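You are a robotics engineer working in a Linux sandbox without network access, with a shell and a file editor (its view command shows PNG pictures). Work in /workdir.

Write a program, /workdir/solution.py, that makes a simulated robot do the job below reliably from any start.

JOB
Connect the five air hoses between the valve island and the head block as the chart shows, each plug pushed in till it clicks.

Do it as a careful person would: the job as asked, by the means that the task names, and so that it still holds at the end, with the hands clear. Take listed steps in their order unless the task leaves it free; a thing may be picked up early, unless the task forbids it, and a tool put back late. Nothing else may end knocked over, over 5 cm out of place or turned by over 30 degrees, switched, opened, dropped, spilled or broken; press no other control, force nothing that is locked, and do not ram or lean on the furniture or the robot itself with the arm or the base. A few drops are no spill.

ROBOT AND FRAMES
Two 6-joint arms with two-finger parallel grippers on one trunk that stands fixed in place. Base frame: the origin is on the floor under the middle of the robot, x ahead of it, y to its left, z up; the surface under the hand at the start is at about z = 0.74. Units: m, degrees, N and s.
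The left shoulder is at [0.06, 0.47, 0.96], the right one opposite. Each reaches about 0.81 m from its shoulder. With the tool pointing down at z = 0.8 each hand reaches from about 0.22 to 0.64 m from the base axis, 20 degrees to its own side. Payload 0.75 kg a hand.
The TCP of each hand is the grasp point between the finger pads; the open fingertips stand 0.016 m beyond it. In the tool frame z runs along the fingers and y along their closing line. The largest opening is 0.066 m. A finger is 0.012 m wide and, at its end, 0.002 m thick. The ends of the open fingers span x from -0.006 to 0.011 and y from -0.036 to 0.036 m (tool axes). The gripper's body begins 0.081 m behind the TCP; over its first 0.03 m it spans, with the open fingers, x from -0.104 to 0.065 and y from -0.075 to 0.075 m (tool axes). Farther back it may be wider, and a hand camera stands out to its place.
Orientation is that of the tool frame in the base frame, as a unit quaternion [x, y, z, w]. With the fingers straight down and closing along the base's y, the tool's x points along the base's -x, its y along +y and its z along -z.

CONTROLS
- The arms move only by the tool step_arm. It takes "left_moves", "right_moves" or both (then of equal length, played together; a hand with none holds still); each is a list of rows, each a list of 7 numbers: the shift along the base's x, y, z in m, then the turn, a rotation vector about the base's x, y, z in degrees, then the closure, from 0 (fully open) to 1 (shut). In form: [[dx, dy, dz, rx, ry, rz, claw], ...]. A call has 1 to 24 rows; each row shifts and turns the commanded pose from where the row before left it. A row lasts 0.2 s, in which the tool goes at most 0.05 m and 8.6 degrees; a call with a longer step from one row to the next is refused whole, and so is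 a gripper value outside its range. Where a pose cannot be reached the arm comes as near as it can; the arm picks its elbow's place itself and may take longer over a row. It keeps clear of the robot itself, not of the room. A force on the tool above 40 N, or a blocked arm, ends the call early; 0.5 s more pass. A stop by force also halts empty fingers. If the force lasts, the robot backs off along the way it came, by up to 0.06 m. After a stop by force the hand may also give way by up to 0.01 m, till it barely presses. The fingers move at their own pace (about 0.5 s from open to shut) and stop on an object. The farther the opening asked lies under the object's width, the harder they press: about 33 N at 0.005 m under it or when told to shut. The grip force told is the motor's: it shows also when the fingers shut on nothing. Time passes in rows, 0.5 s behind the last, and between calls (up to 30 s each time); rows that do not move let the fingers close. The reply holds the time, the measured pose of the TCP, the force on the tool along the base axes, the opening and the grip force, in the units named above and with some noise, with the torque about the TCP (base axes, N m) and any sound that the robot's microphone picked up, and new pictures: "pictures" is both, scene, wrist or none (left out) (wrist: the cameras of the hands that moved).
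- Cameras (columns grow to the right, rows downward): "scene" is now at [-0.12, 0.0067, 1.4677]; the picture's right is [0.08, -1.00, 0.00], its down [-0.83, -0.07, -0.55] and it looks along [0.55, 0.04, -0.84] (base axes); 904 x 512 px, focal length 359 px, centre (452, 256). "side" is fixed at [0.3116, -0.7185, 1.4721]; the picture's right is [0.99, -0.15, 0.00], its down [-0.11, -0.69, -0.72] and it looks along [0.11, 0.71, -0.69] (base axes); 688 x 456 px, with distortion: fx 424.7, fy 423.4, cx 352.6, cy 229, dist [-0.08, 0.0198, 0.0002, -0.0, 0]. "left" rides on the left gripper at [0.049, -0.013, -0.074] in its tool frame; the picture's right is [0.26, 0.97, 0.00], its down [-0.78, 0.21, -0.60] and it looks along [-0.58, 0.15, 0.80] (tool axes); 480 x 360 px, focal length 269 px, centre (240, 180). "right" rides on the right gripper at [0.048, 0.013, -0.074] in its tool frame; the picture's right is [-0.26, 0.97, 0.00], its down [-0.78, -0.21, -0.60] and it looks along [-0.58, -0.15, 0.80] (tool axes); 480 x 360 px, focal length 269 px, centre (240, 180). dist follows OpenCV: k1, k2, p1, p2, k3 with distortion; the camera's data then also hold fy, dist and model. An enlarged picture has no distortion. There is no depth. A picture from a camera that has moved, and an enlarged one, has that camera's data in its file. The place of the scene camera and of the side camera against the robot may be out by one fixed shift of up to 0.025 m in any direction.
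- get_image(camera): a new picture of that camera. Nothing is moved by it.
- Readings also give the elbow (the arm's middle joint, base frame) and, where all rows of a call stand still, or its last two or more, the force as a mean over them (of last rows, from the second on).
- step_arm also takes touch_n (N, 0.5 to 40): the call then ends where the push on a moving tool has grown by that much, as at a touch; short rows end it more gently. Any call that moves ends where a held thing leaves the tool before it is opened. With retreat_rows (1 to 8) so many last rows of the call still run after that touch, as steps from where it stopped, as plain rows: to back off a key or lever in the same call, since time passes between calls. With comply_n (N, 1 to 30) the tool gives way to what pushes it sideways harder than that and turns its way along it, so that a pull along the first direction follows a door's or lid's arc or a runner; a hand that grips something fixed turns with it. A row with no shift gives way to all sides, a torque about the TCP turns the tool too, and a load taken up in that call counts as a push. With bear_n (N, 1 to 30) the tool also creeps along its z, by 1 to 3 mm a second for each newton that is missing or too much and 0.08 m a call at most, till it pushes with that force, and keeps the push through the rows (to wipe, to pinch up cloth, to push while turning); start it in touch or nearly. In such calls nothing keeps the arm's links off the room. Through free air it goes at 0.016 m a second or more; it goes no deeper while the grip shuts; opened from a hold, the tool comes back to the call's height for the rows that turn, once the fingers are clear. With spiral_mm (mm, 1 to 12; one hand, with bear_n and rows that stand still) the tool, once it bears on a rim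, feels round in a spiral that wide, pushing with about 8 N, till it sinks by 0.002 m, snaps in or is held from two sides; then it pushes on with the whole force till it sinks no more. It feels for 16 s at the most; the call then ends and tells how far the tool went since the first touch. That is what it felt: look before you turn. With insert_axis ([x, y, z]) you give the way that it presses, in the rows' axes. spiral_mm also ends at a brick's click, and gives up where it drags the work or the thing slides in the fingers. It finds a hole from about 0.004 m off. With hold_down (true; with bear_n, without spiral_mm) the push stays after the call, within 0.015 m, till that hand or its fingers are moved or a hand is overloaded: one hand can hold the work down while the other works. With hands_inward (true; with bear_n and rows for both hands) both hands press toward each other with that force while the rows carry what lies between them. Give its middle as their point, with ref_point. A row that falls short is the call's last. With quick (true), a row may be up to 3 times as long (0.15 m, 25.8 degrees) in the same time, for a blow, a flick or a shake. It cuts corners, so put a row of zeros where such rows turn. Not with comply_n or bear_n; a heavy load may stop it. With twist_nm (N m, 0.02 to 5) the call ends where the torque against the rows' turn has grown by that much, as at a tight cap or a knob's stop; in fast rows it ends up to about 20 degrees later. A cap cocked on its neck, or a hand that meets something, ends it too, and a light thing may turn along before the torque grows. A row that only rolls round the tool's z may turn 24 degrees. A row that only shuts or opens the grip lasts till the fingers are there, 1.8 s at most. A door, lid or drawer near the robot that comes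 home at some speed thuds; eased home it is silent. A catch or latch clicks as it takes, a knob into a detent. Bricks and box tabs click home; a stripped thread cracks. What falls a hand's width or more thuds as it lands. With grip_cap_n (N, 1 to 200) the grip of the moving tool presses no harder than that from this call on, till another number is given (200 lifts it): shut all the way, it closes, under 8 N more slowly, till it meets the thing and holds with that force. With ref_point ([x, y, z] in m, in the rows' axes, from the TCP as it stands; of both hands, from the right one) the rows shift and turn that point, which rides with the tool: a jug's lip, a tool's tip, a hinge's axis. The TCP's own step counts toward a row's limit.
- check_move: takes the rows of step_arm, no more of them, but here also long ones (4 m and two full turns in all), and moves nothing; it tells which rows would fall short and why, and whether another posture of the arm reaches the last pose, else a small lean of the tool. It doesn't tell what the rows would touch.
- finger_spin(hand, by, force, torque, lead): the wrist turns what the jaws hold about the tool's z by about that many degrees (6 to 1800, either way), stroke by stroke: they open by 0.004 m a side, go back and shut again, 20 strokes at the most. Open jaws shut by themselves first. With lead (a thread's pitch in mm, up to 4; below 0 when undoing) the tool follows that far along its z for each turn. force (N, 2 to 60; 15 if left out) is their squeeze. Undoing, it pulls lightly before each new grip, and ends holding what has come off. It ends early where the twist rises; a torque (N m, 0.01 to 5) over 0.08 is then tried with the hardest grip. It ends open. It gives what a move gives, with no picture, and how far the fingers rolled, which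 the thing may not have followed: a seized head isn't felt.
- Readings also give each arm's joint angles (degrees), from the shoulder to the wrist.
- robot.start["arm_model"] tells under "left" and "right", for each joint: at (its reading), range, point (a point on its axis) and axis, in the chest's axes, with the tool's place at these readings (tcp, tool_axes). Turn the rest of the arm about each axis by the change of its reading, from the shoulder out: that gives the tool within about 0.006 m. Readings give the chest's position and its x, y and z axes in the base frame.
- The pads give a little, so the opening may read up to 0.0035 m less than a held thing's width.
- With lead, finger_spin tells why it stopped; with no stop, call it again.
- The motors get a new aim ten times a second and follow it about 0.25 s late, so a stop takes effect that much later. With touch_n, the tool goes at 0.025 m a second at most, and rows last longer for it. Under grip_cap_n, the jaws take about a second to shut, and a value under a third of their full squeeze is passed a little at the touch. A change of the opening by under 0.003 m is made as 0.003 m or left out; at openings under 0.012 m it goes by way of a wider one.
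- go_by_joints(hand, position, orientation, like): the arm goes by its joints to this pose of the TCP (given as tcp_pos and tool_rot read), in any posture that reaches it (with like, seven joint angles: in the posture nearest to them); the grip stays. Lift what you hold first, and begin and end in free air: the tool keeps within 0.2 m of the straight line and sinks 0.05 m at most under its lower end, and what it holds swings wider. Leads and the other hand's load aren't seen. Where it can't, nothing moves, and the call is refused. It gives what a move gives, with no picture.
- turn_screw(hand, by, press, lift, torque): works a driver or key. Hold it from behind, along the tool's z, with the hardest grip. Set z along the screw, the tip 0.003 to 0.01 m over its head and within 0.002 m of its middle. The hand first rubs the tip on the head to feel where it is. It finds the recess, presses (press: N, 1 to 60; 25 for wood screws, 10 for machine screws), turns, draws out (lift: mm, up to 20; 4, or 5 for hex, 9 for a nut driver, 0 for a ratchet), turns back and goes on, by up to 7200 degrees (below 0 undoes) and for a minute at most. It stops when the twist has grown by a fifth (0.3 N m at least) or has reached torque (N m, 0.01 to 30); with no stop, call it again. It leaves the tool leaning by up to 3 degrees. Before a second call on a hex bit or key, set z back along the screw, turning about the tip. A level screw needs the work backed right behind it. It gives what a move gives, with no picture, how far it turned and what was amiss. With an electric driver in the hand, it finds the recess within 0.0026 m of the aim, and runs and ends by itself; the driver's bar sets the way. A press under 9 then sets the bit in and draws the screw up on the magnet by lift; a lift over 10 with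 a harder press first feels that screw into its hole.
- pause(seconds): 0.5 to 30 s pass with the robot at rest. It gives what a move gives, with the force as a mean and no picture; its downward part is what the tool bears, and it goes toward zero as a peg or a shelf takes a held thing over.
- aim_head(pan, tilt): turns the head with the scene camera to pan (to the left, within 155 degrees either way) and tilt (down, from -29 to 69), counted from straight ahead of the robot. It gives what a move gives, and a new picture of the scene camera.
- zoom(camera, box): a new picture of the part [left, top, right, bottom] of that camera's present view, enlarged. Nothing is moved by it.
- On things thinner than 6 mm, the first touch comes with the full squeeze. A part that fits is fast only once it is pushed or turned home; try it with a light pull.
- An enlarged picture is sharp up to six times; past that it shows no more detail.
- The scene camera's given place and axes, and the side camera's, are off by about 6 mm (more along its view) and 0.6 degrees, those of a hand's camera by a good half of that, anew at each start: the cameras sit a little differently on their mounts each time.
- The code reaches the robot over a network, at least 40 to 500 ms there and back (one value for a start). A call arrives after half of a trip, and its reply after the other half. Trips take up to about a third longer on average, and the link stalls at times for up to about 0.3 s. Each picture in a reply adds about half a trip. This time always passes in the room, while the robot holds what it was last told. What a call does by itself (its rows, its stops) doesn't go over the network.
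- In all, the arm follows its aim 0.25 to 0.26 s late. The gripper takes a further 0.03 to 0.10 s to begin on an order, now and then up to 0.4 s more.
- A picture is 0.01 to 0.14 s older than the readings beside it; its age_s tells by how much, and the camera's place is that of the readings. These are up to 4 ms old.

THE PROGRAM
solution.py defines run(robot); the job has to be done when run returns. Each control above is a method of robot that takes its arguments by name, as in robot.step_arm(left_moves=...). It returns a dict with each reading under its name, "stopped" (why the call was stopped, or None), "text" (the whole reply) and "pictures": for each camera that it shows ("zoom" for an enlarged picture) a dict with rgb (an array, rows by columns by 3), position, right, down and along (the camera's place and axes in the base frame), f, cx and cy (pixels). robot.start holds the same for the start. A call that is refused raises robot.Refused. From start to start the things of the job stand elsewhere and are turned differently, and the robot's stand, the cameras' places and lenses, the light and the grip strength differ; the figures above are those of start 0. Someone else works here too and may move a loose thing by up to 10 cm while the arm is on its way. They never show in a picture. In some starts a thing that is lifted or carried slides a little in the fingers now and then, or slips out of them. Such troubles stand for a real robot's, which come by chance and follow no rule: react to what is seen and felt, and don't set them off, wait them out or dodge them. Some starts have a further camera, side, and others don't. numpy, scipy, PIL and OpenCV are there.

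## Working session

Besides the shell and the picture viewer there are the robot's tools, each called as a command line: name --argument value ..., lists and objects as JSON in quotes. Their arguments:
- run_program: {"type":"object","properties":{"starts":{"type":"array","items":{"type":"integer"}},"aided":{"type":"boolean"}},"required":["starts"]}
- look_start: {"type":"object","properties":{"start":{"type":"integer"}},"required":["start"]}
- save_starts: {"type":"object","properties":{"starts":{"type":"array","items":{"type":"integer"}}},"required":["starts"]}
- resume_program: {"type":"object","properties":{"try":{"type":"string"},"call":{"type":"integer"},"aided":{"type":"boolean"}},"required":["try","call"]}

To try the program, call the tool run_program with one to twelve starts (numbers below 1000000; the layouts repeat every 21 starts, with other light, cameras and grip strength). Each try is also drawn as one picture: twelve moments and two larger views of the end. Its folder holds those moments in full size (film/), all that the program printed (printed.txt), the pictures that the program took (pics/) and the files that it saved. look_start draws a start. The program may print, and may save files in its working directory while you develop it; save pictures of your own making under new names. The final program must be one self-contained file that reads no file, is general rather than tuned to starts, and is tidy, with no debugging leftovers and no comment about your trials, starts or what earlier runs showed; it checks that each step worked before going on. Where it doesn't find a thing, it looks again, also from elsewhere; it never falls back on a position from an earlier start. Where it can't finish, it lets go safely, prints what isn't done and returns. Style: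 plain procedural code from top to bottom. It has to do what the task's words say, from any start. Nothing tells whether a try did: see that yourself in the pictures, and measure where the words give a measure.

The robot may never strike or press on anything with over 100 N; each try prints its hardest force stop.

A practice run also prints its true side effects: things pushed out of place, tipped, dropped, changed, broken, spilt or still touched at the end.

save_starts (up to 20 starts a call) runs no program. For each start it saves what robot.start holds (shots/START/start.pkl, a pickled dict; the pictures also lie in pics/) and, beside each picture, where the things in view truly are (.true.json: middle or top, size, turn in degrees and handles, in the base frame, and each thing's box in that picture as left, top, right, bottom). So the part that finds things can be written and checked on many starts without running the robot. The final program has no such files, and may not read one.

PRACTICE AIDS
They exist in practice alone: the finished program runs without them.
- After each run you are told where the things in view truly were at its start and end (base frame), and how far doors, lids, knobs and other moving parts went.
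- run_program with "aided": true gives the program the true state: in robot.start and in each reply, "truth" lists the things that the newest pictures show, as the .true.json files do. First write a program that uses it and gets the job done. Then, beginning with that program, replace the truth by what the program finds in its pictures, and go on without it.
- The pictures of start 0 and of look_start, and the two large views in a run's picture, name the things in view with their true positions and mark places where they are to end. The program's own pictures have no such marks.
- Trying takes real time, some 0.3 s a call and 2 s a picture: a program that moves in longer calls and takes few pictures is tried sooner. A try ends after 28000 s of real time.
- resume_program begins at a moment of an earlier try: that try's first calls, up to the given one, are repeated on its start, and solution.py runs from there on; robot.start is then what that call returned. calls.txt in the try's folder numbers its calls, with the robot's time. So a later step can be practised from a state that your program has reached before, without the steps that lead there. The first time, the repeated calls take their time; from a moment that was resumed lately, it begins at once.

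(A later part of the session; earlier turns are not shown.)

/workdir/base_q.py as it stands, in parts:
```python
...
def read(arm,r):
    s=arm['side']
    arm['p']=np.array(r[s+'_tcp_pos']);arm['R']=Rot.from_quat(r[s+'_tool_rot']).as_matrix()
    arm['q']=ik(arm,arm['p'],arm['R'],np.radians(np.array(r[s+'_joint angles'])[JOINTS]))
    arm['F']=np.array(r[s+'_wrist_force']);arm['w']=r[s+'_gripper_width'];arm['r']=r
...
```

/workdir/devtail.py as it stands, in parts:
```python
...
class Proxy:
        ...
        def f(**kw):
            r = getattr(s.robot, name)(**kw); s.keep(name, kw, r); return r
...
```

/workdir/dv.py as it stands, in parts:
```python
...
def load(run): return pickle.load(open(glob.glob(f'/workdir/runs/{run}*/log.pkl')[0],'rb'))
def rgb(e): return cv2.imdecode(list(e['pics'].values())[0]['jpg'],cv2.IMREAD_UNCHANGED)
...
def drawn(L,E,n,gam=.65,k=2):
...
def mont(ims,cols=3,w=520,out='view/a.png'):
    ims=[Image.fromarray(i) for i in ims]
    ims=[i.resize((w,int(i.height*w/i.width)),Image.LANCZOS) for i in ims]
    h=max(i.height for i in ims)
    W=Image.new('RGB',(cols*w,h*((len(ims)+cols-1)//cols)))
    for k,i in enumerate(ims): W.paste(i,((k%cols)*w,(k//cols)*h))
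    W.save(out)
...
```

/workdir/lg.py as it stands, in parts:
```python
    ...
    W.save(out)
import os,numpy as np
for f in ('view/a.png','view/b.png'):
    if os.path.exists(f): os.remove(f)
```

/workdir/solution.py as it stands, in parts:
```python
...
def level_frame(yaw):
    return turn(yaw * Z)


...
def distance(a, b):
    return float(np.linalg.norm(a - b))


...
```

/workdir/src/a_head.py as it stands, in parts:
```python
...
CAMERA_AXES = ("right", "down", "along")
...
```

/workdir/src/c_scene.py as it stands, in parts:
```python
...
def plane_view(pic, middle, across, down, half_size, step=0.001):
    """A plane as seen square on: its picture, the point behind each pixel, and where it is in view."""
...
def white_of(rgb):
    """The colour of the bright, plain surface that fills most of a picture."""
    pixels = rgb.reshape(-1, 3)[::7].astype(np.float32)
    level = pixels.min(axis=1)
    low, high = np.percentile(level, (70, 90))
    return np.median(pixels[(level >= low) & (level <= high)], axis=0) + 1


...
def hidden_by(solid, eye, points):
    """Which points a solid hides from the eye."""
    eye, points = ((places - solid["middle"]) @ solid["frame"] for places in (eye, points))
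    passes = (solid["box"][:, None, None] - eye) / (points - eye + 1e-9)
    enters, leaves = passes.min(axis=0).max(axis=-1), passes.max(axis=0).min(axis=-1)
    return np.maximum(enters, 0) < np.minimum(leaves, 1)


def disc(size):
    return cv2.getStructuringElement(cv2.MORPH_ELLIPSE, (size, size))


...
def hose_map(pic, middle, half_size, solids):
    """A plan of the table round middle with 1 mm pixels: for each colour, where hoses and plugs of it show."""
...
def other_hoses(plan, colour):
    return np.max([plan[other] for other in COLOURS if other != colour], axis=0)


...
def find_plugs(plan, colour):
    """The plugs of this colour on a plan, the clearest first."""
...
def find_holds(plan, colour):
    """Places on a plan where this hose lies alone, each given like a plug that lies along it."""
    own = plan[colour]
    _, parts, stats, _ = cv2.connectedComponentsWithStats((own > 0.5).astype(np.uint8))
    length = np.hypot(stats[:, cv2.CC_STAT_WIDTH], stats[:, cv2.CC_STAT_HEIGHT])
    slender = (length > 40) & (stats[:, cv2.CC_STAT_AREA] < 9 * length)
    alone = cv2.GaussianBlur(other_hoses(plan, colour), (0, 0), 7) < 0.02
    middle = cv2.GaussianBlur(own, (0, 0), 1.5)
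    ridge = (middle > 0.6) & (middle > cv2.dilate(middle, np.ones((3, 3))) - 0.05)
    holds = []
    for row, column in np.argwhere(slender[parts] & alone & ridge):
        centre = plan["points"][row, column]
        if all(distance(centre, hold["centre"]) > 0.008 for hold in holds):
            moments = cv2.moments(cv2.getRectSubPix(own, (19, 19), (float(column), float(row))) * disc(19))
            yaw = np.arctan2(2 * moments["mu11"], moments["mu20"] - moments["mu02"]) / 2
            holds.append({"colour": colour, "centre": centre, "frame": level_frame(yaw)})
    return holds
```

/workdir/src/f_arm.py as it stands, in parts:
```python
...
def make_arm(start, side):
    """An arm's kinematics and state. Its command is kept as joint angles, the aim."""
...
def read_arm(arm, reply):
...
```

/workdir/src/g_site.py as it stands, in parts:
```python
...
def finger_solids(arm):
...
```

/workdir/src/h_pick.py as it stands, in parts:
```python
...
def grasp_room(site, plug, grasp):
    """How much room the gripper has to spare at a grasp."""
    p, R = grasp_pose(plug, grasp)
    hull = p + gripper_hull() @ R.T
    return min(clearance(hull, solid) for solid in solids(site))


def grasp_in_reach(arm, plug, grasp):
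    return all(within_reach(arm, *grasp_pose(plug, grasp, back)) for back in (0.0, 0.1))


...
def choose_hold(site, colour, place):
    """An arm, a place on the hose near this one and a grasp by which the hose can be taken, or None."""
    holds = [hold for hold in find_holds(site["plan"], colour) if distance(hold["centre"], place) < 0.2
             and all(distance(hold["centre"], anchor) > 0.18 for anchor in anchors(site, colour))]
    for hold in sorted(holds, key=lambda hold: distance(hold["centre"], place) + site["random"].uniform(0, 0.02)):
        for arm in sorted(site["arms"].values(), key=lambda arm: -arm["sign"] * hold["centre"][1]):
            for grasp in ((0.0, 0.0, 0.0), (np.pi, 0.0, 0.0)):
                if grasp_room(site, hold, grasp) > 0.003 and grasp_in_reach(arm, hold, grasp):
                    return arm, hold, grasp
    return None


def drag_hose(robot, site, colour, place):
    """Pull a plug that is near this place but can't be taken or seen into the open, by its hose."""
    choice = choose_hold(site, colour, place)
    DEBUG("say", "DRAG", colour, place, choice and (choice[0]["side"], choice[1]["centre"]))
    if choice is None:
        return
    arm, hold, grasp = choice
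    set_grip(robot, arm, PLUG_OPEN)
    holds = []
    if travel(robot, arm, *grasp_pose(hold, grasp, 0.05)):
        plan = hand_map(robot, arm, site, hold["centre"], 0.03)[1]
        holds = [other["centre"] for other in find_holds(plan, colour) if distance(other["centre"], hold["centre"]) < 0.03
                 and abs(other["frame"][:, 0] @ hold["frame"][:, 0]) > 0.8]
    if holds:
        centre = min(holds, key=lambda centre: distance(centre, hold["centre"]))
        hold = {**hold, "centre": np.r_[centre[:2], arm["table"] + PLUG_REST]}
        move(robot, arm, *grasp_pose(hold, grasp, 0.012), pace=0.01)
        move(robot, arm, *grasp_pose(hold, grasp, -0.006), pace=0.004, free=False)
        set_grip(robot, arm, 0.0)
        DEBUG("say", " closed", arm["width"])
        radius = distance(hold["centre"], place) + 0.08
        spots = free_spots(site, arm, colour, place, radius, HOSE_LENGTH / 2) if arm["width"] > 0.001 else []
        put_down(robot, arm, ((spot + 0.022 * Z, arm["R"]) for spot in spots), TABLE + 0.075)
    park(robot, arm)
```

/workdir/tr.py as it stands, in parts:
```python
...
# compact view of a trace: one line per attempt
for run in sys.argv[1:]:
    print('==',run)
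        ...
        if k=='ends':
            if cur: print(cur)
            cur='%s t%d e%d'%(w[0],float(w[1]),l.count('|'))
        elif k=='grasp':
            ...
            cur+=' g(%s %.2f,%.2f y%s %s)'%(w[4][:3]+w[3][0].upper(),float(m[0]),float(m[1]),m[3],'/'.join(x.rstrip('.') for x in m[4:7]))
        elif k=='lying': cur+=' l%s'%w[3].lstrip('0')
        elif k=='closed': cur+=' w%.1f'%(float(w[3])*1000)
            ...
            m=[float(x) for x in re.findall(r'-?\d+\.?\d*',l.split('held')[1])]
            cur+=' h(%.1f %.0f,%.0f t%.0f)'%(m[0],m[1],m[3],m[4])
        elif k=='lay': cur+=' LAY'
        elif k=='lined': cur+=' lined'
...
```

View /workdir/view/a.png

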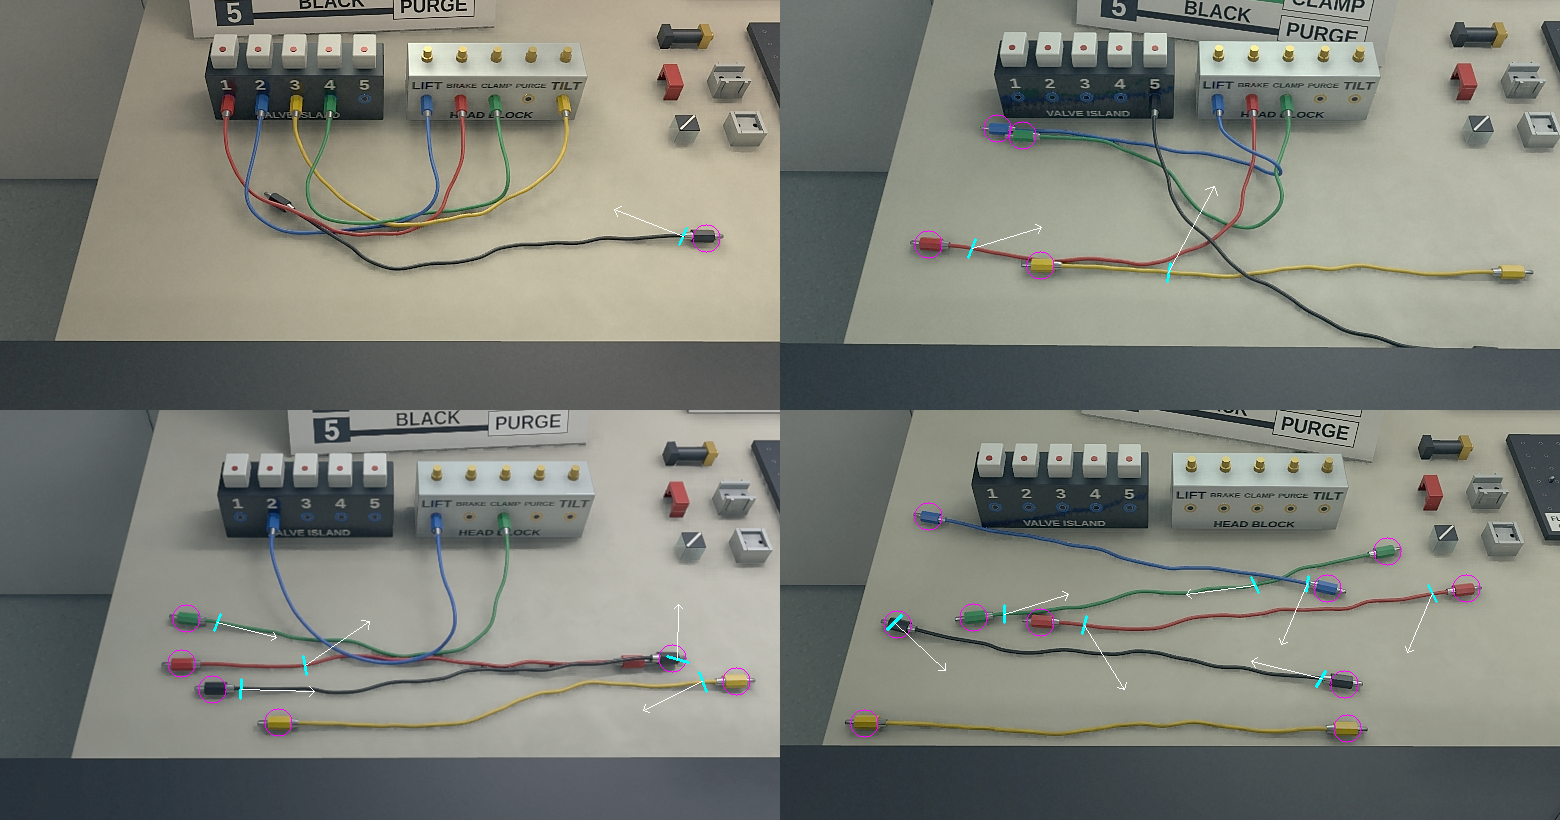

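```bash
cd /workdir && export OMP_NUM_THREADS=1 && python3 - <<'EOF'
s=open('src/h_pick.py').read()
old=s[s.index('    for hold in sorted(holds, key=lambda hold: distance(hold["centre"], place)'):s.index("def drag_hose(")]
s=s.replace(old,'''    options = [(distance(hold["centre"], place) + 0.15 * abs(lean) + site["random"].uniform(0, 0.02), hold, (twist, 0.0, lean))
               for hold in holds for twist in (0.0, np.pi) for lean in np.radians([0, 10, -10, 20, -20])]
    for _, hold, grasp in sorted(options, key=lambda option: option[0]):
        for arm in sorted(site["arms"].values(), key=lambda arm: -arm["sign"] * hold["centre"][1]):
            if grasp_room(site, hold, grasp) > 0.003 and grasp_in_reach(arm, hold, grasp):
                return arm, hold, grasp
    return None


''')
open('src/h_pick.py','w').write(s)
s=open('src/c_scene.py').read()
old=s[s.index('        centre = plan["points"][row, column]\n        if all(distance(centre, hold'):s.index("    return holds")]
s=s.replace(old,'''        centre = plan["points"][row, column]
        moments = cv2.moments(cv2.getRectSubPix(own, (19, 19), (float(column), float(row))) * disc(19))
        if 50 < moments["m00"] < 130 and all(distance(centre, hold["centre"]) > 0.008 for hold in holds):
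            yaw = np.arctan2(2 * moments["mu11"], moments["mu20"] - moments["mu02"]) / 2
            holds.append({"colour": colour, "centre": centre, "frame": level_frame(yaw)})
''')
open('src/c_scene.py','w').write(s)
EOF
python3 t15.py | grep -c None; python3 build.py dev MAX_T=1400 && python3 -m pyflakes solution.py 2>&1 | head
```

```text
1
python3.13: No module named pyflakes
```

run_program --starts '[50,51,52,53,54,55,56,57,58,59]' --aided true

```text
start 50: the program ran to its end; ended at 1401 s after 705 calls; force stops 3, the hardest at 47 N; side effects: none; picture: runs/014_start50/film.png
truly, at the start (base frame, m): red hose middle [0.334, -0.103, 0.743]; red plug middle [0.317, 0.153, 0.747], turned 3.0 degrees; red plug middle [0.347, -0.36, 0.747], turned 3.0 degrees; blue hose middle [0.508, -0.011, 0.743]; blue plug middle [0.523, 0.245, 0.747], turned -3.0 degrees; blue plug middle [0.495, -0.268, 0.747], turned -3.0 degrees; yellow hose middle [0.241, -0.048, 0.743]; yellow plug middle [0.24, 0.209, 0.747], turned 0.0 degrees; yellow plug middle [0.241, -0.305, 0.747], turned 0.0 degrees; green hose middle [0.395, -0.047, 0.743]; green plug middle [0.391, 0.21, 0.747], turned 1.0 degrees; green plug middle [0.398, -0.304, 0.747], turned 1.0 degrees; black hose middle [0.286, -0.034, 0.743]; black plug middle [0.288, 0.223, 0.747], turned -1.0 degrees; black plug middle [0.28, -0.291, 0.747], turned -1.0 degrees
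truly, at the end (base frame, m): red hose middle [0.357, -0.065, 0.753]; red plug middle [0.38, 0.125, 0.748], turned -29.0 degrees; red plug middle [0.52, -0.111, 0.78], turned 92.0 degrees; blue hose middle [0.43, -0.041, 0.755]; blue plug middle [0.494, 0.156, 0.747], turned -27.0 degrees; blue plug middle [0.52, -0.068, 0.78], turned 90.0 degrees; yellow hose middle [0.376, -0.063, 0.757]; yellow plug middle [0.339, 0.181, 0.747], turned -6.0 degrees; yellow plug middle [0.52, -0.236, 0.78], turned 89.0 degrees; green hose middle [0.375, -0.054, 0.752]; green plug middle [0.435, 0.144, 0.747], turned -41.0 degrees; green plug middle [0.52, -0.152, 0.78], turned 90.0 degrees; black hose middle [0.385, -0.024, 0.758]; black plug middle [0.381, 0.22, 0.747], turned -14.0 degrees; black plug middle [0.52, -0.194, 0.78], turned 88.0 degrees; cube seat middle [0.505, -0.465, 0.753], turned -90.0 degrees
quit
ends 5 t 1400.8 real 2432 cpu 351

start 51: the program ran to its end; ended at 1402 s after 771 calls; force stops 0; side effects: none; picture: runs/014_start51/film.png
truly, at the start (base frame, m): red hose middle [0.342, -0.022, 0.743]; red plug middle [0.344, 0.235, 0.747], turned -1.0 degrees; red plug middle [0.335, -0.279, 0.747], turned -1.0 degrees; blue hose middle [0.479, -0.042, 0.743]; blue plug middle [0.498, 0.214, 0.747], turned -4.0 degrees; blue plug middle [0.463, -0.298, 0.747], turned -4.0 degrees; yellow hose middle [0.229, -0.1, 0.743]; yellow plug middle [0.218, 0.156, 0.747], turned 3.0 degrees; yellow plug middle [0.24, -0.357, 0.747], turned 3.0 degrees; green hose middle [0.408, 0.032, 0.743]; green plug middle [0.428, 0.288, 0.747], turned -5.0 degrees; green plug middle [0.387, -0.224, 0.747], turned -5.0 degrees; black hose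 middle [0.289, 0.034, 0.743]; black plug middle [0.304, 0.29, 0.747], turned -4.0 degrees; black plug middle [0.268, -0.222, 0.747], turned -4.0 degrees; splitter cube middle [0.505, -0.39, 0.752], turned -90.0 degrees
truly, at the end (base frame, m): red hose middle [0.409, 0.021, 0.762]; red plug middle [0.52, 0.176, 0.78], turned -91.0 degrees; red plug middle [0.52, -0.11, 0.78], turned 90.0 degrees; blue hose middle [0.386, 0.004, 0.758]; blue plug middle [0.52, 0.134, 0.78], turned -90.0 degrees; blue plug middle [0.454, -0.205, 0.747], turned -140.0 degrees; yellow hose middle [0.413, -0.066, 0.761]; yellow plug middle [0.52, 0.092, 0.78], turned -92.0 degrees; yellow plug middle [0.52, -0.236, 0.78], turned 91.0 degrees; green hose middle [0.4, -0.052, 0.758]; green plug middle [0.52, 0.05, 0.78], turned -91.0 degrees; green plug middle [0.52, -0.152, 0.78], turned -89.0 degrees; black hose middle [0.411, -0.057, 0.762]; black plug middle [0.52, 0.008, 0.78], turned -91.0 degrees; black plug middle [0.519, -0.194, 0.78], turned 91.0 degrees; splitter cube middle [0.505, -0.39, 0.752], turned -90.0 degrees
quit
ends 9 t 1402.1 real 2569 cpu 319

start 52: the program ran to its end; ended at 1050 s after 508 calls; force stops 0; side effects: none; picture: runs/014_start52/film.png
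truly, at the start (base frame, m): red hose middle [0.381, -0.08, 0.746]; red plug middle [0.347, 0.173, 0.747], turned 178.0 degrees; red plug middle [0.438, -0.331, 0.747], turned 10.0 degrees; blue hose middle [0.489, 0.015, 0.743]; blue plug middle [0.482, 0.272, 0.747], turned 2.0 degrees; blue plug middle [0.498, -0.242, 0.747], turned 2.0 degrees; yellow hose middle [0.224, 0.065, 0.743]; yellow plug middle [0.228, 0.322, 0.747], turned -1.0 degrees; yellow plug middle [0.22, -0.192, 0.747], turned -1.0 degrees; green hose middle [0.415, -0.036, 0.743]; green plug middle [0.472, 0.21, 0.747], turned -8.0 degrees; green plug middle [0.356, -0.282, 0.747], turned -4.0 degrees; black hose middle [0.387, 0.03, 0.744]; black plug middle [0.426, 0.282, 0.747], turned 1.0 degrees; black plug middle [0.324, -0.218, 0.747], turned -10.0 degrees; splitter cube middle [0.505, -0.34, 0.752], turned -90.0 degrees
truly, at the end (base frame, m): red hose middle [0.406, 0.077, 0.762]; red plug middle [0.52, 0.226, 0.78], turned -90.0 degrees; red plug middle [0.52, -0.06, 0.78], turned 90.0 degrees; blue hose middle [0.4, 0.076, 0.763]; blue plug middle [0.52, 0.184, 0.78], turned -90.0 degrees; blue plug middle [0.52, -0.018, 0.78], turned 84.0 degrees; yellow hose middle [0.413, -0.021, 0.761]; yellow plug middle [0.52, 0.142, 0.78], turned -91.0 degrees; yellow plug middle [0.52, -0.186, 0.78], turned -90.0 degrees; green hose middle [0.398, -0.018, 0.759]; green plug middle [0.52, 0.1, 0.78], turned -90.0 degrees; green plug middle [0.52, -0.102, 0.78], turned 89.0 degrees; black hose middle [0.399, -0.022, 0.76]; black plug middle [0.52, 0.058, 0.78], turned -90.0 degrees; black plug middle [0.52, -0.144, 0.78], turned -90.0 degrees; cube seat middle [0.505, -0.415, 0.753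], turned -90.0 degrees
All five hoses are connected.
ends 10 t 1049.4 real 1934 cpu 178

start 53: the program ran to its end; ended at 852 s after 537 calls; force stops 0; side effects: none; picture: runs/014_start53/film.png
truly, at the start (base frame, m): red hose middle [0.331, -0.104, 0.744]; red plug middle [0.361, 0.149, 0.747], turned -23.0 degrees; red plug middle [0.321, -0.361, 0.747], turned -2.0 degrees; blue hose middle [0.486, -0.055, 0.743]; blue plug middle [0.491, 0.202, 0.747], turned -1.0 degrees; blue plug middle [0.484, -0.312, 0.747], turned -1.0 degrees; yellow hose middle [0.249, -0.137, 0.743]; yellow plug middle [0.22, 0.118, 0.747], turned 6.0 degrees; yellow plug middle [0.278, -0.392, 0.747], turned 6.0 degrees; green hose middle [0.392, -0.104, 0.743]; green plug middle [0.406, 0.153, 0.747], turned -3.0 degrees; green plug middle [0.377, -0.361, 0.747], turned -3.0 degrees; black hose middle [0.343, 0.004, 0.743]; black plug middle [0.325, 0.26, 0.747], turned 1.0 degrees; black plug middle [0.357, -0.253, 0.747], turned 3.0 degrees; splitter cube middle [0.505, -0.39, 0.752], turned -90.0 degrees
truly, at the end (base frame, m): red hose middle [0.404, 0.032, 0.762]; red plug middle [0.52, 0.176, 0.78], turned -90.0 degrees; red plug middle [0.52, -0.11, 0.78], turned 87.0 degrees; blue hose middle [0.419, -0.018, 0.761]; blue plug middle [0.52, 0.134, 0.78], turned -89.0 degrees; blue plug middle [0.52, -0.068, 0.78], turned 90.0 degrees; yellow hose middle [0.412, -0.072, 0.767]; yellow plug middle [0.52, 0.092, 0.78], turned -91.0 degrees; yellow plug middle [0.52, -0.236, 0.78], turned 89.0 degrees; green hose middle [0.395, -0.041, 0.757]; green plug middle [0.52, 0.05, 0.78], turned -89.0 degrees; green plug middle [0.52,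 -0.152, 0.78], turned 91.0 degrees; black hose middle [0.398, -0.065, 0.761]; black plug middle [0.52, 0.008, 0.78], turned -90.0 degrees; black plug middle [0.52, -0.194, 0.78], turned -91.0 degrees; cube seat middle [0.505, -0.465, 0.753], turned -90.0 degrees
All five hoses are connected.
ends 10 t 852.2 real 1762 cpu 187

start 54: the program ran to its end; ended at 1401 s after 793 calls; force stops 0; side effects: none; picture: runs/014_start54/film.png
truly, at the start (base frame, m): red hose middle [0.374, -0.125, 0.744]; red plug middle [0.303, 0.119, 0.747], turned 26.0 degrees; red plug middle [0.41, -0.38, 0.747], turned 7.0 degrees; blue hose middle [0.502, 0.021, 0.743]; blue plug middle [0.518, 0.277, 0.747], turned -3.0 degrees; blue plug middle [0.489, -0.236, 0.747], turned -3.0 degrees; yellow hose middle [0.243, -0.1, 0.743]; yellow plug middle [0.264, 0.156, 0.747], turned -5.0 degrees; yellow plug middle [0.221, -0.356, 0.747], turned -5.0 degrees; green hose middle [0.474, -0.041, 0.743]; green plug middle [0.47, 0.216, 0.747], turned 1.0 degrees; green plug middle [0.478, -0.298, 0.747], turned 1.0 degrees; black hose middle [0.338, -0.024, 0.743]; black plug middle [0.357, 0.233, 0.747], turned -4.0 degrees; black plug middle [0.314, -0.279, 0.747], turned -5.0 degrees; splitter cube middle [0.505, -0.39, 0.752], turned -90.0 degrees
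truly, at the end (base frame, m): red hose middle [0.407, 0.02, 0.761]; red plug middle [0.52, 0.176, 0.78], turned -90.0 degrees; red plug middle [0.52, -0.11, 0.78], turned 91.0 degrees; blue hose middle [0.364, 0.058, 0.757]; blue plug middle [0.52, 0.134, 0.78], turned -91.0 degrees; blue plug middle [0.266, -0.03, 0.747], turned 169.0 degrees; yellow hose middle [0.414, -0.066, 0.763]; yellow plug middle [0.52, 0.092, 0.78], turned -89.0 degrees; yellow plug middle [0.52, -0.236, 0.78], turned 90.0 degrees; green hose middle [0.395, -0.045, 0.757]; green plug middle [0.52, 0.05, 0.78], turned -90.0 degrees; green plug middle [0.52, -0.152, 0.78], turned -92.0 degrees; black hose middle [0.399, -0.072, 0.76]; black plug middle [0.52, 0.008, 0.78], turned -90.0 degrees; black plug middle [0.52, -0.194, 0.78], turned -90.0 degrees; splitter cube middle [0.505, -0.39, 0.752], turned -90.0 degrees
quit
ends 9 t 1401.3 real 2612 cpu 304

start 55: the program ran to its end; ended at 885 s after 511 calls; force stops 0; side effects: none; picture: runs/014_start55/film.png
truly, at the start (base frame, m): red hose middle [0.342, -0.003, 0.743]; red plug middle [0.338, 0.253, 0.747], turned 1.0 degrees; red plug middle [0.343, -0.261, 0.747], turned 1.0 degrees; blue hose middle [0.501, -0.016, 0.743]; blue plug middle [0.531, 0.239, 0.747], turned -6.0 degrees; blue plug middle [0.474, -0.272, 0.747], turned -6.0 degrees; yellow hose middle [0.221, 0.023, 0.743]; yellow plug middle [0.221, 0.28, 0.747], turned 0.0 degrees; yellow plug middle [0.222, -0.234, 0.747], turned 0.0 degrees; green hose middle [0.445, -0.127, 0.743]; green plug middle [0.45, 0.13, 0.747], turned -1.0 degrees; green plug middle [0.439, -0.384, 0.747], turned -1.0 degrees; black hose middle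 [0.422, -0.022, 0.743]; black plug middle [0.43, 0.235, 0.747], turned -2.0 degrees; black plug middle [0.41, -0.279, 0.747], turned -2.0 degrees
truly, at the end (base frame, m): red hose middle [0.407, 0.019, 0.762]; red plug middle [0.52, 0.176, 0.78], turned -89.0 degrees; red plug middle [0.52, -0.11, 0.78], turned 90.0 degrees; blue hose middle [0.41, -0.005, 0.766]; blue plug middle [0.52, 0.134, 0.78], turned -90.0 degrees; blue plug middle [0.52, -0.068, 0.78], turned 90.0 degrees; yellow hose middle [0.412, -0.07, 0.766]; yellow plug middle [0.52, 0.092, 0.78], turned -90.0 degrees; yellow plug middle [0.52, -0.236, 0.781], turned -89.0 degrees; green hose middle [0.396, -0.053, 0.758]; green plug middle [0.52, 0.05, 0.78], turned -91.0 degrees; green plug middle [0.52, -0.152, 0.78], turned 89.0 degrees; black hose middle [0.415, -0.053, 0.758]; black plug middle [0.52, 0.008, 0.78], turned -91.0 degrees; black plug middle [0.52, -0.194, 0.78], turned -89.0 degrees; cube seat middle [0.505, -0.465, 0.753], turned -90.0 degrees
All five hoses are connected.
ends 10 t 885.0 real 1748 cpu 168

start 56: the program ran to its end; ended at 831 s after 511 calls; force stops 0; side effects: none; picture: runs/014_start56/film.png
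truly, at the start (base frame, m): red hose middle [0.354, -0.094, 0.746]; red plug middle [0.331, 0.161, 0.747], turned 0.0 degrees; red plug middle [0.402, -0.346, 0.747], turned -167.0 degrees; blue hose middle [0.484, 0.003, 0.743]; blue plug middle [0.494, 0.26, 0.747], turned -2.0 degrees; blue plug middle [0.476, -0.254, 0.747], turned -2.0 degrees; yellow hose middle [0.215, 0.012, 0.743]; yellow plug middle [0.215, 0.269, 0.747], turned 0.0 degrees; yellow plug middle [0.214, -0.245, 0.747], turned 0.0 degrees; green hose middle [0.429, -0.109, 0.743]; green plug middle [0.465, 0.146, 0.747], turned -9.0 degrees; green plug middle [0.364, -0.356, 0.747], turned -22.0 degrees; black hose middle [0.354, -0.022, 0.743]; black plug middle [0.353, 0.235, 0.747], turned 2.0 degrees; black plug middle [0.362, -0.279, 0.747], turned 2.0 degrees; splitter cube middle [0.505, -0.39, 0.752], turned -90.0 degrees
truly, at the end (base frame, m): red hose middle [0.422, -0.006, 0.771]; red plug middle [0.52, 0.176, 0.78], turned 90.0 degrees; red plug middle [0.52, -0.11, 0.78], turned -90.0 degrees; blue hose middle [0.4, 0.013, 0.76]; blue plug middle [0.52, 0.134, 0.78], turned -91.0 degrees; blue plug middle [0.52, -0.068, 0.78], turned 90.0 degrees; yellow hose middle [0.417, -0.055, 0.768]; yellow plug middle [0.52, 0.092, 0.78], turned -90.0 degrees; yellow plug middle [0.52, -0.235, 0.78], turned 91.0 degrees; green hose middle [0.392, -0.046, 0.762]; green plug middle [0.52, 0.05, 0.78], turned -90.0 degrees; green plug middle [0.52, -0.152, 0.78], turned 90.0 degrees; black hose middle [0.401, -0.06, 0.763]; black plug middle [0.52, 0.008, 0.78], turned -90.0 degrees; black plug middle [0.52, -0.194, 0.78], turned -90.0 degrees; cube seat middle [0.505, -0.465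, 0.753], turned -90.0 degrees
All five hoses are connected.
ends 10 t 830.9 real 1715 cpu 177

start 57: the program ran to its end; ended at 1402 s after 722 calls; force stops 0; side effects: none; picture: runs/014_start57/film.png
truly, at the start (base frame, m): red hose middle [0.346, 0.003, 0.743]; red plug middle [0.341, 0.26, 0.747], turned 1.0 degrees; red plug middle [0.347, -0.254, 0.747], turned 1.0 degrees; blue hose middle [0.473, 0.009, 0.743]; blue plug middle [0.502, 0.265, 0.747], turned -6.0 degrees; blue plug middle [0.448, -0.246, 0.747], turned -6.0 degrees; yellow hose middle [0.283, -0.089, 0.743]; yellow plug middle [0.236, 0.163, 0.747], turned 11.0 degrees; yellow plug middle [0.334, -0.341, 0.747], turned 10.0 degrees; green hose middle [0.424, -0.067, 0.743]; green plug middle [0.462, 0.187, 0.747], turned -9.0 degrees; green plug middle [0.385, -0.321, 0.747], turned -9.0 degrees; black hose middle [0.281, 0.055, 0.744]; black plug middle [0.248, 0.309, 0.747], turned 6.0 degrees; black plug middle [0.29, -0.201, 0.747], turned -9.0 degrees; splitter cube middle [0.505, -0.34, 0.752], turned -90.0 degrees
truly, at the end (base frame, m): red hose middle [0.415, 0.059, 0.759]; red plug middle [0.52, 0.226, 0.78], turned -89.0 degrees; red plug middle [0.52, -0.06, 0.78], turned 89.0 degrees; blue hose middle [0.413, 0.045, 0.763]; blue plug middle [0.52, 0.184, 0.78], turned -89.0 degrees; blue plug middle [0.52, -0.018, 0.78], turned 87.0 degrees; yellow hose middle [0.417, -0.019, 0.759]; yellow plug middle [0.52, 0.142, 0.78], turned -89.0 degrees; yellow plug middle [0.52, -0.186, 0.78], turned 90.0 degrees; green hose middle [0.396, 0.02, 0.76]; green plug middle [0.52, 0.1, 0.78], turned -90.0 degrees; green plug middle [0.52,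 -0.102, 0.78], turned 90.0 degrees; black hose middle [0.401, 0.021, 0.757]; black plug middle [0.381, 0.266, 0.747], turned 13.0 degrees; black plug middle [0.519, -0.144, 0.78], turned 88.0 degrees; cube seat middle [0.505, -0.415, 0.753], turned -90.0 degrees
quit
ends 9 t 1401.5 real 2576 cpu 333

start 58: the program ran to its end; ended at 1402 s after 758 calls; force stops 1, the hardest at 40 N; side effects: none; picture: runs/014_start58/film.png
truly, at the start (base frame, m): red hose middle [0.338, 0.031, 0.743]; red plug middle [0.329, 0.288, 0.747], turned 2.0 degrees; red plug middle [0.344, -0.226, 0.747], turned 2.0 degrees; blue hose middle [0.481, 0.044, 0.743]; blue plug middle [0.508, 0.3, 0.747], turned -6.0 degrees; blue plug middle [0.456, -0.212, 0.747], turned -6.0 degrees; yellow hose middle [0.242, 0.061, 0.743]; yellow plug middle [0.241, 0.318, 0.747], turned 0.0 degrees; yellow plug middle [0.242, -0.196, 0.747], turned 0.0 degrees; green hose middle [0.401, -0.013, 0.743]; green plug middle [0.407, 0.244, 0.747], turned -1.0 degrees; green plug middle [0.395, -0.27, 0.747], turned -1.0 degrees; black hose middle [0.32, -0.06, 0.743]; black plug middle [0.311, 0.197, 0.747], turned 2.0 degrees; black plug middle [0.325, -0.317, 0.747], turned 2.0 degrees
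truly, at the end (base frame, m): red hose middle [0.32, -0.073, 0.752]; red plug middle [0.303, 0.059, 0.747], turned -54.0 degrees; red plug middle [0.52, -0.06, 0.78], turned 90.0 degrees; blue hose middle [0.414, 0.049, 0.769]; blue plug middle [0.52, 0.184, 0.78], turned -89.0 degrees; blue plug middle [0.52, -0.018, 0.78], turned 86.0 degrees; yellow hose middle [0.414, -0.019, 0.76]; yellow plug middle [0.52, 0.142, 0.78], turned -89.0 degrees; yellow plug middle [0.52, -0.186, 0.78], turned 89.0 degrees; green hose middle [0.408, -0.012, 0.759]; green plug middle [0.52, 0.1, 0.78], turned -90.0 degrees; green plug middle [0.52, -0.102, 0.78], turned -88.0 degrees; black hose middle [0.395, -0.031, 0.759]; black plug middle [0.52, 0.058, 0.78], turned -92.0 degrees; black plug middle [0.52, -0.144, 0.78], turned 91.0 degrees; cube seat middle [0.505, -0.415, 0.753], turned -90.0 degrees
quit
ends 9 t 1402.4 real 2524 cpu 339

start 59: the program ran to its end; ended at 1273 s after 630 calls; force stops 1, the hardest at 41 N; side effects: none; picture: runs/014_start59/film.png
truly, at the start (base frame, m): red hose middle [0.276, 0.086, 0.744]; red plug middle [0.301, 0.34, 0.747], turned -4.0 degrees; red plug middle [0.197, -0.154, 0.747], turned -32.0 degrees; blue hose middle [0.437, 0.038, 0.743]; blue plug middle [0.451, 0.294, 0.747], turned -3.0 degrees; blue plug middle [0.427, -0.219, 0.747], turned -3.0 degrees; yellow hose middle [0.249, -0.042, 0.743]; yellow plug middle [0.221, 0.214, 0.747], turned 6.0 degrees; yellow plug middle [0.276, -0.297, 0.747], turned 5.0 degrees; green hose middle [0.493, 0.061, 0.743]; green plug middle [0.503, 0.318, 0.747], turned -2.0 degrees; green plug middle [0.483, -0.196, 0.747], turned -2.0 degrees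; black hose middle [0.357, 0.081, 0.743]; black plug middle [0.351, 0.338, 0.747], turned 1.0 degrees; black plug middle [0.359, -0.176, 0.747], turned 1.0 degrees; splitter cube middle [0.505, -0.34, 0.752], turned -90.0 degrees
truly, at the end (base frame, m): red hose middle [0.404, 0.082, 0.764]; red plug middle [0.52, 0.226, 0.78], turned -91.0 degrees; red plug middle [0.52, -0.06, 0.78], turned 89.0 degrees; blue hose middle [0.399, 0.064, 0.759]; blue plug middle [0.519, 0.184, 0.78], turned -90.0 degrees; blue plug middle [0.52, -0.018, 0.78], turned 90.0 degrees; yellow hose middle [0.412, -0.024, 0.764]; yellow plug middle [0.52, 0.142, 0.78], turned -91.0 degrees; yellow plug middle [0.52, -0.186, 0.78], turned 89.0 degrees; green hose middle [0.398, -0.024, 0.76]; green plug middle [0.52, 0.1, 0.78], turned -90.0 degrees; green plug middle [0.52, -0.102, 0.78], turned 90.0 degrees; black hose middle [0.397, -0.022, 0.761]; black plug middle [0.52, 0.058, 0.78], turned -91.0 degrees; black plug middle [0.52, -0.144, 0.78], turned -90.0 degrees; cube seat middle [0.505, -0.415, 0.753], turned -90.0 degrees
All five hoses are connected.
ends 10 t 1272.3 real 2229 cpu 243
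```

```bash
cd /workdir && python3 - <<'EOF'
s=open('tr.py').read()
s=s.replace("        elif k=='lay':","        elif k=='cover': cur+=' C%s'%w[3] if float(w[3])>.04 else ''\n        elif k=='DRAG': cur+=' DRAG(%s)'%re.sub(r'[\\[\\]() ]+|array',' ',' '.join(w[3:]))\n        elif k=='lay':")
s=s.replace("""            cur+=' h(%.1f %.0f,%.0f t%.0f)'%(m[0],m[1],m[3],m[4])""","""            h=' h(%.0f,%.0f t%.0f)'%(m[1],m[3],m[4])+('!%.2f'%m[0] if m[0]<1 else '')
            if h not in cur[-14:]: cur+=h""")
s=s.replace("elif k=='lying': cur+=' l%s'%w[3].lstrip('0')","elif k=='lying': cur+=' l%s'%w[3].lstrip('0') if float(w[3])<1.1 else '.'")
s=s.replace("if cur: print(cur)","if cur: show(cur)").replace("    print(cur)\n","    show(cur)\n")
s=s.replace("for run in sys.argv[1:]:","""import os
def show(c):
    plain=c.endswith('DONE') and not re.search(r'miss|<|FAR| l[.1]|!',c) and c.count('g(')==1 and c.count(' w')==1
    print(' '.join(c.split()[:2])+' ok '+re.search(r'g\\((\\w+)',c)[1] if plain and not os.environ.get('ALL') else c[:330])
for run in sys.argv[1:]:""")
open('tr.py','w').write(s)
EOF
python3 tr.py 014_start50 014_start51 014_start52 014_start53 014_start54
```

```text
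== 014_start50
39 t49 e10 g(bluR 0.50,-0.27 y-90 0/0/18)... w13.6 LAY
59 t90 e10 g(bluL 0.52,0.22 y78 180/22/6).. g(bluL 0.52,0.21 y77 -168/22/0)
72 t119 e10 g(yelL 0.23,0.22 y90 20/22/12)
79 t138 e10 DRAG(blue 0.519 0.223 0.747 'left',   0.493, 0.139, 0.747 )
93 t174 e9 DRAG(yellow 0.228 0.218 0.747 'left',   0.229, 0.187, 0.747 )
107 t206 ok yelR
155 t289 e8 g(yelL 0.23,0.15 y102 0/22/12)
169 t322 e8 DRAG(yellow 0.234 0.154 0.747 'left',   0.24 , 0.121, 0.747 ) w2.9 LAY
191 t365 e8 g(greL 0.38,0.22 y90 0/22/0)
205 t396 e8 g(blaL 0.28,0.23 y84 0/22/0)
219 t427 ok greR
266 t506 e7 DRAG(green 0.383 0.209 0.747 'left',   0.379, 0.177, 0.747 ) <STOP stopped in row 1 (left hand):> w12.0 LAY
288 t552 e7 g(greL 0.42,0.14 y60 0/22/0)
302 t581 e7 DRAG(green 0.424 0.144 0.747 'left',   0.412, 0.12 , 0.747 )
316 t609 ok redR
363 t689 e5 g(redL 0.32,0.16 y66 0/22/0)
377 t720 e5 DRAG(black 0.278 0.234 0.747 'left',   0.277, 0.208, 0.747 ) <STOP stopped in row 1 (left hand):> w10.6 LAY
399 t763 ok blaR
447 t846 e4 g(blaL 0.38,0.23 y72 0/22/0)
461 t877 ok bluR
509 t959 e4 g(bluL 0.50,0.19 y78 -10/22/-12)
523 t990 e4 DRAG(blue 0.497 0.187 0.747 'left',   0.49 , 0.157, 0.747 )
537 t1020 e3 DRAG(black 0.379 0.234 0.747 'left',   0.367, 0.207, 0.747 )
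551 t1052 e2 DRAG(red 0.316 0.169 0.747 'left',   0.298, 0.137, 0.747 ) <STOP stopped in row 1 (left hand):> w15.4 LAY
573 t1100 e2 g(redL 0.45,0.25 y54 0/22/0)
587 t1132 e2 DRAG(red 0.454 0.249 0.747 'left',   0.427, 0.213, 0.747 ) w3.2 LAY
609 t1180 e3 g(redL 0.41,0.20 y42 0/22/0)
623 t1211 e3 g(yelL 0.33,0.18 y78 0/22/0)
637 t1243 e3 DRAG(red 0.408 0.197 0.747 'left',   0.378, 0.171, 0.747 )
651 t1273 e3 DRAG(yellow 0.334 0.176 0.747 None)
659 t1294 e2 g(redL 0.31,-0.00 y-102 0/22/0)
673 t1328 e2 DRAG(red 0.306 -0.002 0.747 'right',   0.328, -0.089, 0.747 ) w3.0 LAY <STOP stopped in row 5 (right hand):>
693 t1373 e2 g(redL 0.38,0.14 y66 0/22/0)
== 014_start51
42 t61 e10 g(yelL 0.23,0.17 y90 20/22/12).. g(yelL 0.22,0.16 y86 0/0/18)... w13.2 LAY
68 t105 ok yelR
108 t175 e9 g(bluL 0.49,0.22 y90 0/0/-18).. l1.09 w13.4 LAY
128 t213 e9 g(yelL 0.37,0.16 y66 0/22/0)
135 t230 ok blaR
175 t299 ok blaL
222 t385 e7 g(bluR 0.46,-0.27 y-72 0/22/0). C0.06. C0.25
238 t417 ok greL
285 t496 e6 DRAG(blue 0.467 -0.272 0.747 'right',   0.412, -0.176, 0.747 ) w2.8 LAY
307 t539 e6 DRAG(yellow 0.366 0.161 0.747 'left',   0.352, 0.13 , 0.747 )
321 t568 e5 g(bluR 0.46,-0.20 y-42 0/22/0)
335 t596 e5 g(bluL 0.37,0.25 y54 0/22/0).
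351 t628 ok greR
399 t708 ok redR
446 t788 ok redL
492 t863 e2 DRAG(blue 0.356 0.265 0.747 'left',   0.349, 0.239, 0.747 )
506 t891 e2 DRAG(blue 0.461 -0.206 0.747 None)
521 t923 e1 g(bluR 0.32,-0.04 y114 0/22/0)
542 t969 e1 DRAG(blue 0.32 -0.042 0.747 'left',   0.321, 0.111, 0.747 )
563 t1011 e1 g(blaL 0.58,0.21 y18 0/0/-32)
594 t1075 e0 DRAG(yellow 0.344 0.127 0.747 'left',   0.344, 0.127, 0.747 ) w2.4 LAY
616 t1119 ok yelL
670 t1211 ok bluL
717 t1290 e1 g(bluR 0.45,-0.21 y-48 0/22/0)
731 t1319 e1 DRAG(blue 0.453 -0.211 0.747 None)
756 t1370 e1 g(blaL 0.60,0.21 y162 180/22/-24)
== 014_start52
42 t79 e10 g(yelL 0.23,0.32 y90 20/22/12).. g(yelL 0.23,0.32 y81 0/0/12)... w12.9 LAY
71 t147 ok greL
114 t239 e9 g(yelR 0.22,-0.21 y-90 -20/22/-12)... w12.6 h(3,13 t17) h(3,13 t13) LAY
141 t297 ok bluR
185 t389 ok blaL
225 t473 ok blaR
266 t558 ok redL
306 t640 ok bluL
346 t720 ok redR
387 t802 ok yelL
427 t886 ok greR
468 t968 ok yelR
== 014_start53
52 t70 ok greL
95 t143 e9 g(bluL 0.48,0.21 y90 -20/22/-12)... w12.9 h(1,17 t23) LAY
123 t194 e9 g(yelL 0.22,0.12 y90 20/22/12).. g(yelL 0.22,0.12 y89 0/0/18)... w13.3 LAY
149 t238 e9 g(bluR 0.49,-0.29 y-90 20/22/12)... w12.9 h(3,15 t22) LAY
170 t277 ok blaL
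211 t346 ok greR
252 t411 ok blaR
293 t476 ok bluR
333 t538 ok bluL
374 t602 ok yelR
415 t664 ok yelL
456 t728 ok redL
497 t790 ok redR
== 014_start54
42 t61 e10 g(bluL 0.52,0.29 y90 -10/22/-6).. g(bluL 0.52,0.28 y87 0/0/0)... w12.6 LAY
71 t116 e10 g(bluR 0.50,-0.23 y-96 0/0/24)... w13.6 LAY
96 t164 e10 g(bluR 0.43,-0.22 y-66 0/22/0)
108 t189 ok greL
153 t265 ok greR
198 t337 e8 DRAG(blue 0.43 -0.224 0.747 'right',   0.412, -0.189, 0.747 ) w2.5 LAY
218 t377 ok blaL
264 t450 ok yelL
305 t512 ok redR
352 t592 e5 g(yelR 0.24,-0.29 y-96 -10/22/0).. g(yelR 0.24,-0.28 y-97 -10/22/-6)... w12.9 h(2,12 t21) lined snap16 DONE
405 t678 ok redL
445 t738 e3 g(bluL 0.43,0.36 y72 0/22/0)... w12.6 h(3,10 t24) lined miss h(3,12 t20) lined snap16 DONE
502 t826 e2 g(bluR 0.43,-0.14 y-78 0/22/0)
509 t841 e2 DRAG(blue 0.43 -0.143 0.747 'right',   0.413, -0.077, 0.747 ) w2.5 LAY
524 t870 ok blaR
563 t933 e1 g(bluR 0.42,-0.08 y-54 0/22/0)
570 t949 e1 DRAG(blue 0.423 -0.078 0.747 'right',   0.405, -0.055, 0.747 ) w6.2 LAY
585 t975 e1 g(bluR 0.44,-0.04 y-48 0/22/6)
592 t991 e1 DRAG(blue 0.438 -0.04 0.747 'right',   0.418, -0.022, 0.747 ) w2.3 LAY
619 t1044 e0 DRAG(blue 0.255 0.104 0.747 'left',   0.255, 0.112, 0.747 ) w3.2 LAY
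634 t1070 e1 g(bluR 0.41,-0.06 y-78 0/22/12)
641 t1086 e1 DRAG(blue 0.408 -0.059 0.747 'right',   0.402, -0.034, 0.747 ) w2.3 LAY
656 t1116 e1 g(bluR 0.31,-0.04 y-126 180/0/0). g(bluR 0.32,-0.04 y-101 0/22/0). l.99 l.82
672 t1152 e1 DRAG(blue 0.306 -0.042 0.747 'left',   0.35 , 0.057, 0.747 ) w3.0 LAY
687 t1180 e1 g(bluR 0.34,0.00 y-156 180/0/0)... w13.1 LAY
708 t1224 e1 g(bluR 0.28,-0.05 y-60 -10/22/-6)
715 t1240 e1 DRAG(blue 0.279 -0.05 0.747 'right',   0.28 , -0.006, 0.747 ) w2.5 LAY
730 t1268 e1 g(bluR 0.25,0.02 y-114 10/0/-6)... w13.3 LAY
750 t1308 e1 g(bluR 0.26,-0.01 y-108 0/0/-12) l.92 g(bluR 0.26,-0.01 y-147 180/0/0). g(bluR 0.27,-0.01 y77 0/22/6). g(bluR 0.26,-0.01 y-103 0/0/0)... w12.9 LAY
783 t1378 e1 g(bluR 0.26,-0.02 y-102 0/0/-6)...
```

```bash
cd /workdir && export OMP_NUM_THREADS=1 && cat > hm.py <<'EOF'
# hand maps: run:n:colour
from dv import *
def arm_at(L,n):
    side=L[n]['call'][1]['camera'];arm=make_arm({**L[0],'pictures':{side:{**L[0]['pics'][side],'rgb':None}}},side)
    read_arm(arm,next(x for x in L[n::-1] if side+'_gripper_width' in x))
    return arm
def mount(run,side):
    l=[l for l in open(glob.glob(f'runs/{run}*/trace.txt')[0]) if 'mount '+side in l][0]
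    return np.array(l.split('[')[1].split(']')[0].split(),float)/1000
def hand_pic(run,L,n):
    arm=arm_at(L,n);c=arm['camera'];c['position']=c['position']-mount(run,arm['side'])
    return arm,{**list(L[n]['pics'].values())[0],'rgb':rgb(L[n]),'position':arm['p']+arm['R']@c['position'],**{a:arm['R']@c[a] for a in CAMERA_AXES}}
if __name__=='__main__':
    ims=[];last=None
    for a in sys.argv[1:]:
        run,n,col=a.split(':');n=int(n)
        if run!=last: L,E=load(run);last=run
        while L[n]['call'][0]!='get_image': n+=1
        arm,pic=hand_pic(run,L,n);z=arm['R'][:,2];mid=arm['p']+z*(.747-arm['p'][2])/z[2]
        plan=hose_map(pic,mid,(.08,.08),finger_solids(arm));im=plane_view(pic,mid,X,Y,(.08,.08))[0]/white_of(pic['rgb'])
        hid=np.any([hidden_by(s,pic['position'],plan['points']) for s in finger_solids(arm)],0)
        m=np.stack([plan[col],np.maximum(plan[col],hid*.3),np.maximum(plan[col],other_hoses(plan,col))],-1)
        print(a,n,white_of(pic['rgb']),[(f['centre'][:2],round(f['score'],2)) for f in find_plugs(plan,col)])
        im=cv2.resize((np.hstack([np.clip(im*.8,0,1),m])*255).astype('uint8'),(640,320))
        ims.append(np.hstack([cv2.resize(drawn(L,E,n,k=1),(427,320)),im]))
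    mont(ims,2 if len(ims)>3 else 1,780)
EOF
python3 hm.py 014_start50:72:yellow 014_start50:191:green 014_start50:205:black 014_start50:363:red 014_start51:128:yellow 014_start51:321:blue 014_start54:96:blue 014_start54:502:blue
```

```text
014_start50:72:yellow 76 [73. 81. 76.] []
014_start50:191:green 195 [91. 96. 89.] []
014_start50:205:black 209 [80. 87. 81.] []
014_start50:363:red 367 [79. 85. 81.] []
014_start51:128:yellow 132 [100. 105.  91.] []
014_start51:321:blue 325 [144. 146. 126.] []
014_start54:96:blue 100 [138. 133. 111.] []
014_start54:502:blue 506 [115. 112.  92.] [(array([ 0.444, -0.141]), 0.4)]
```

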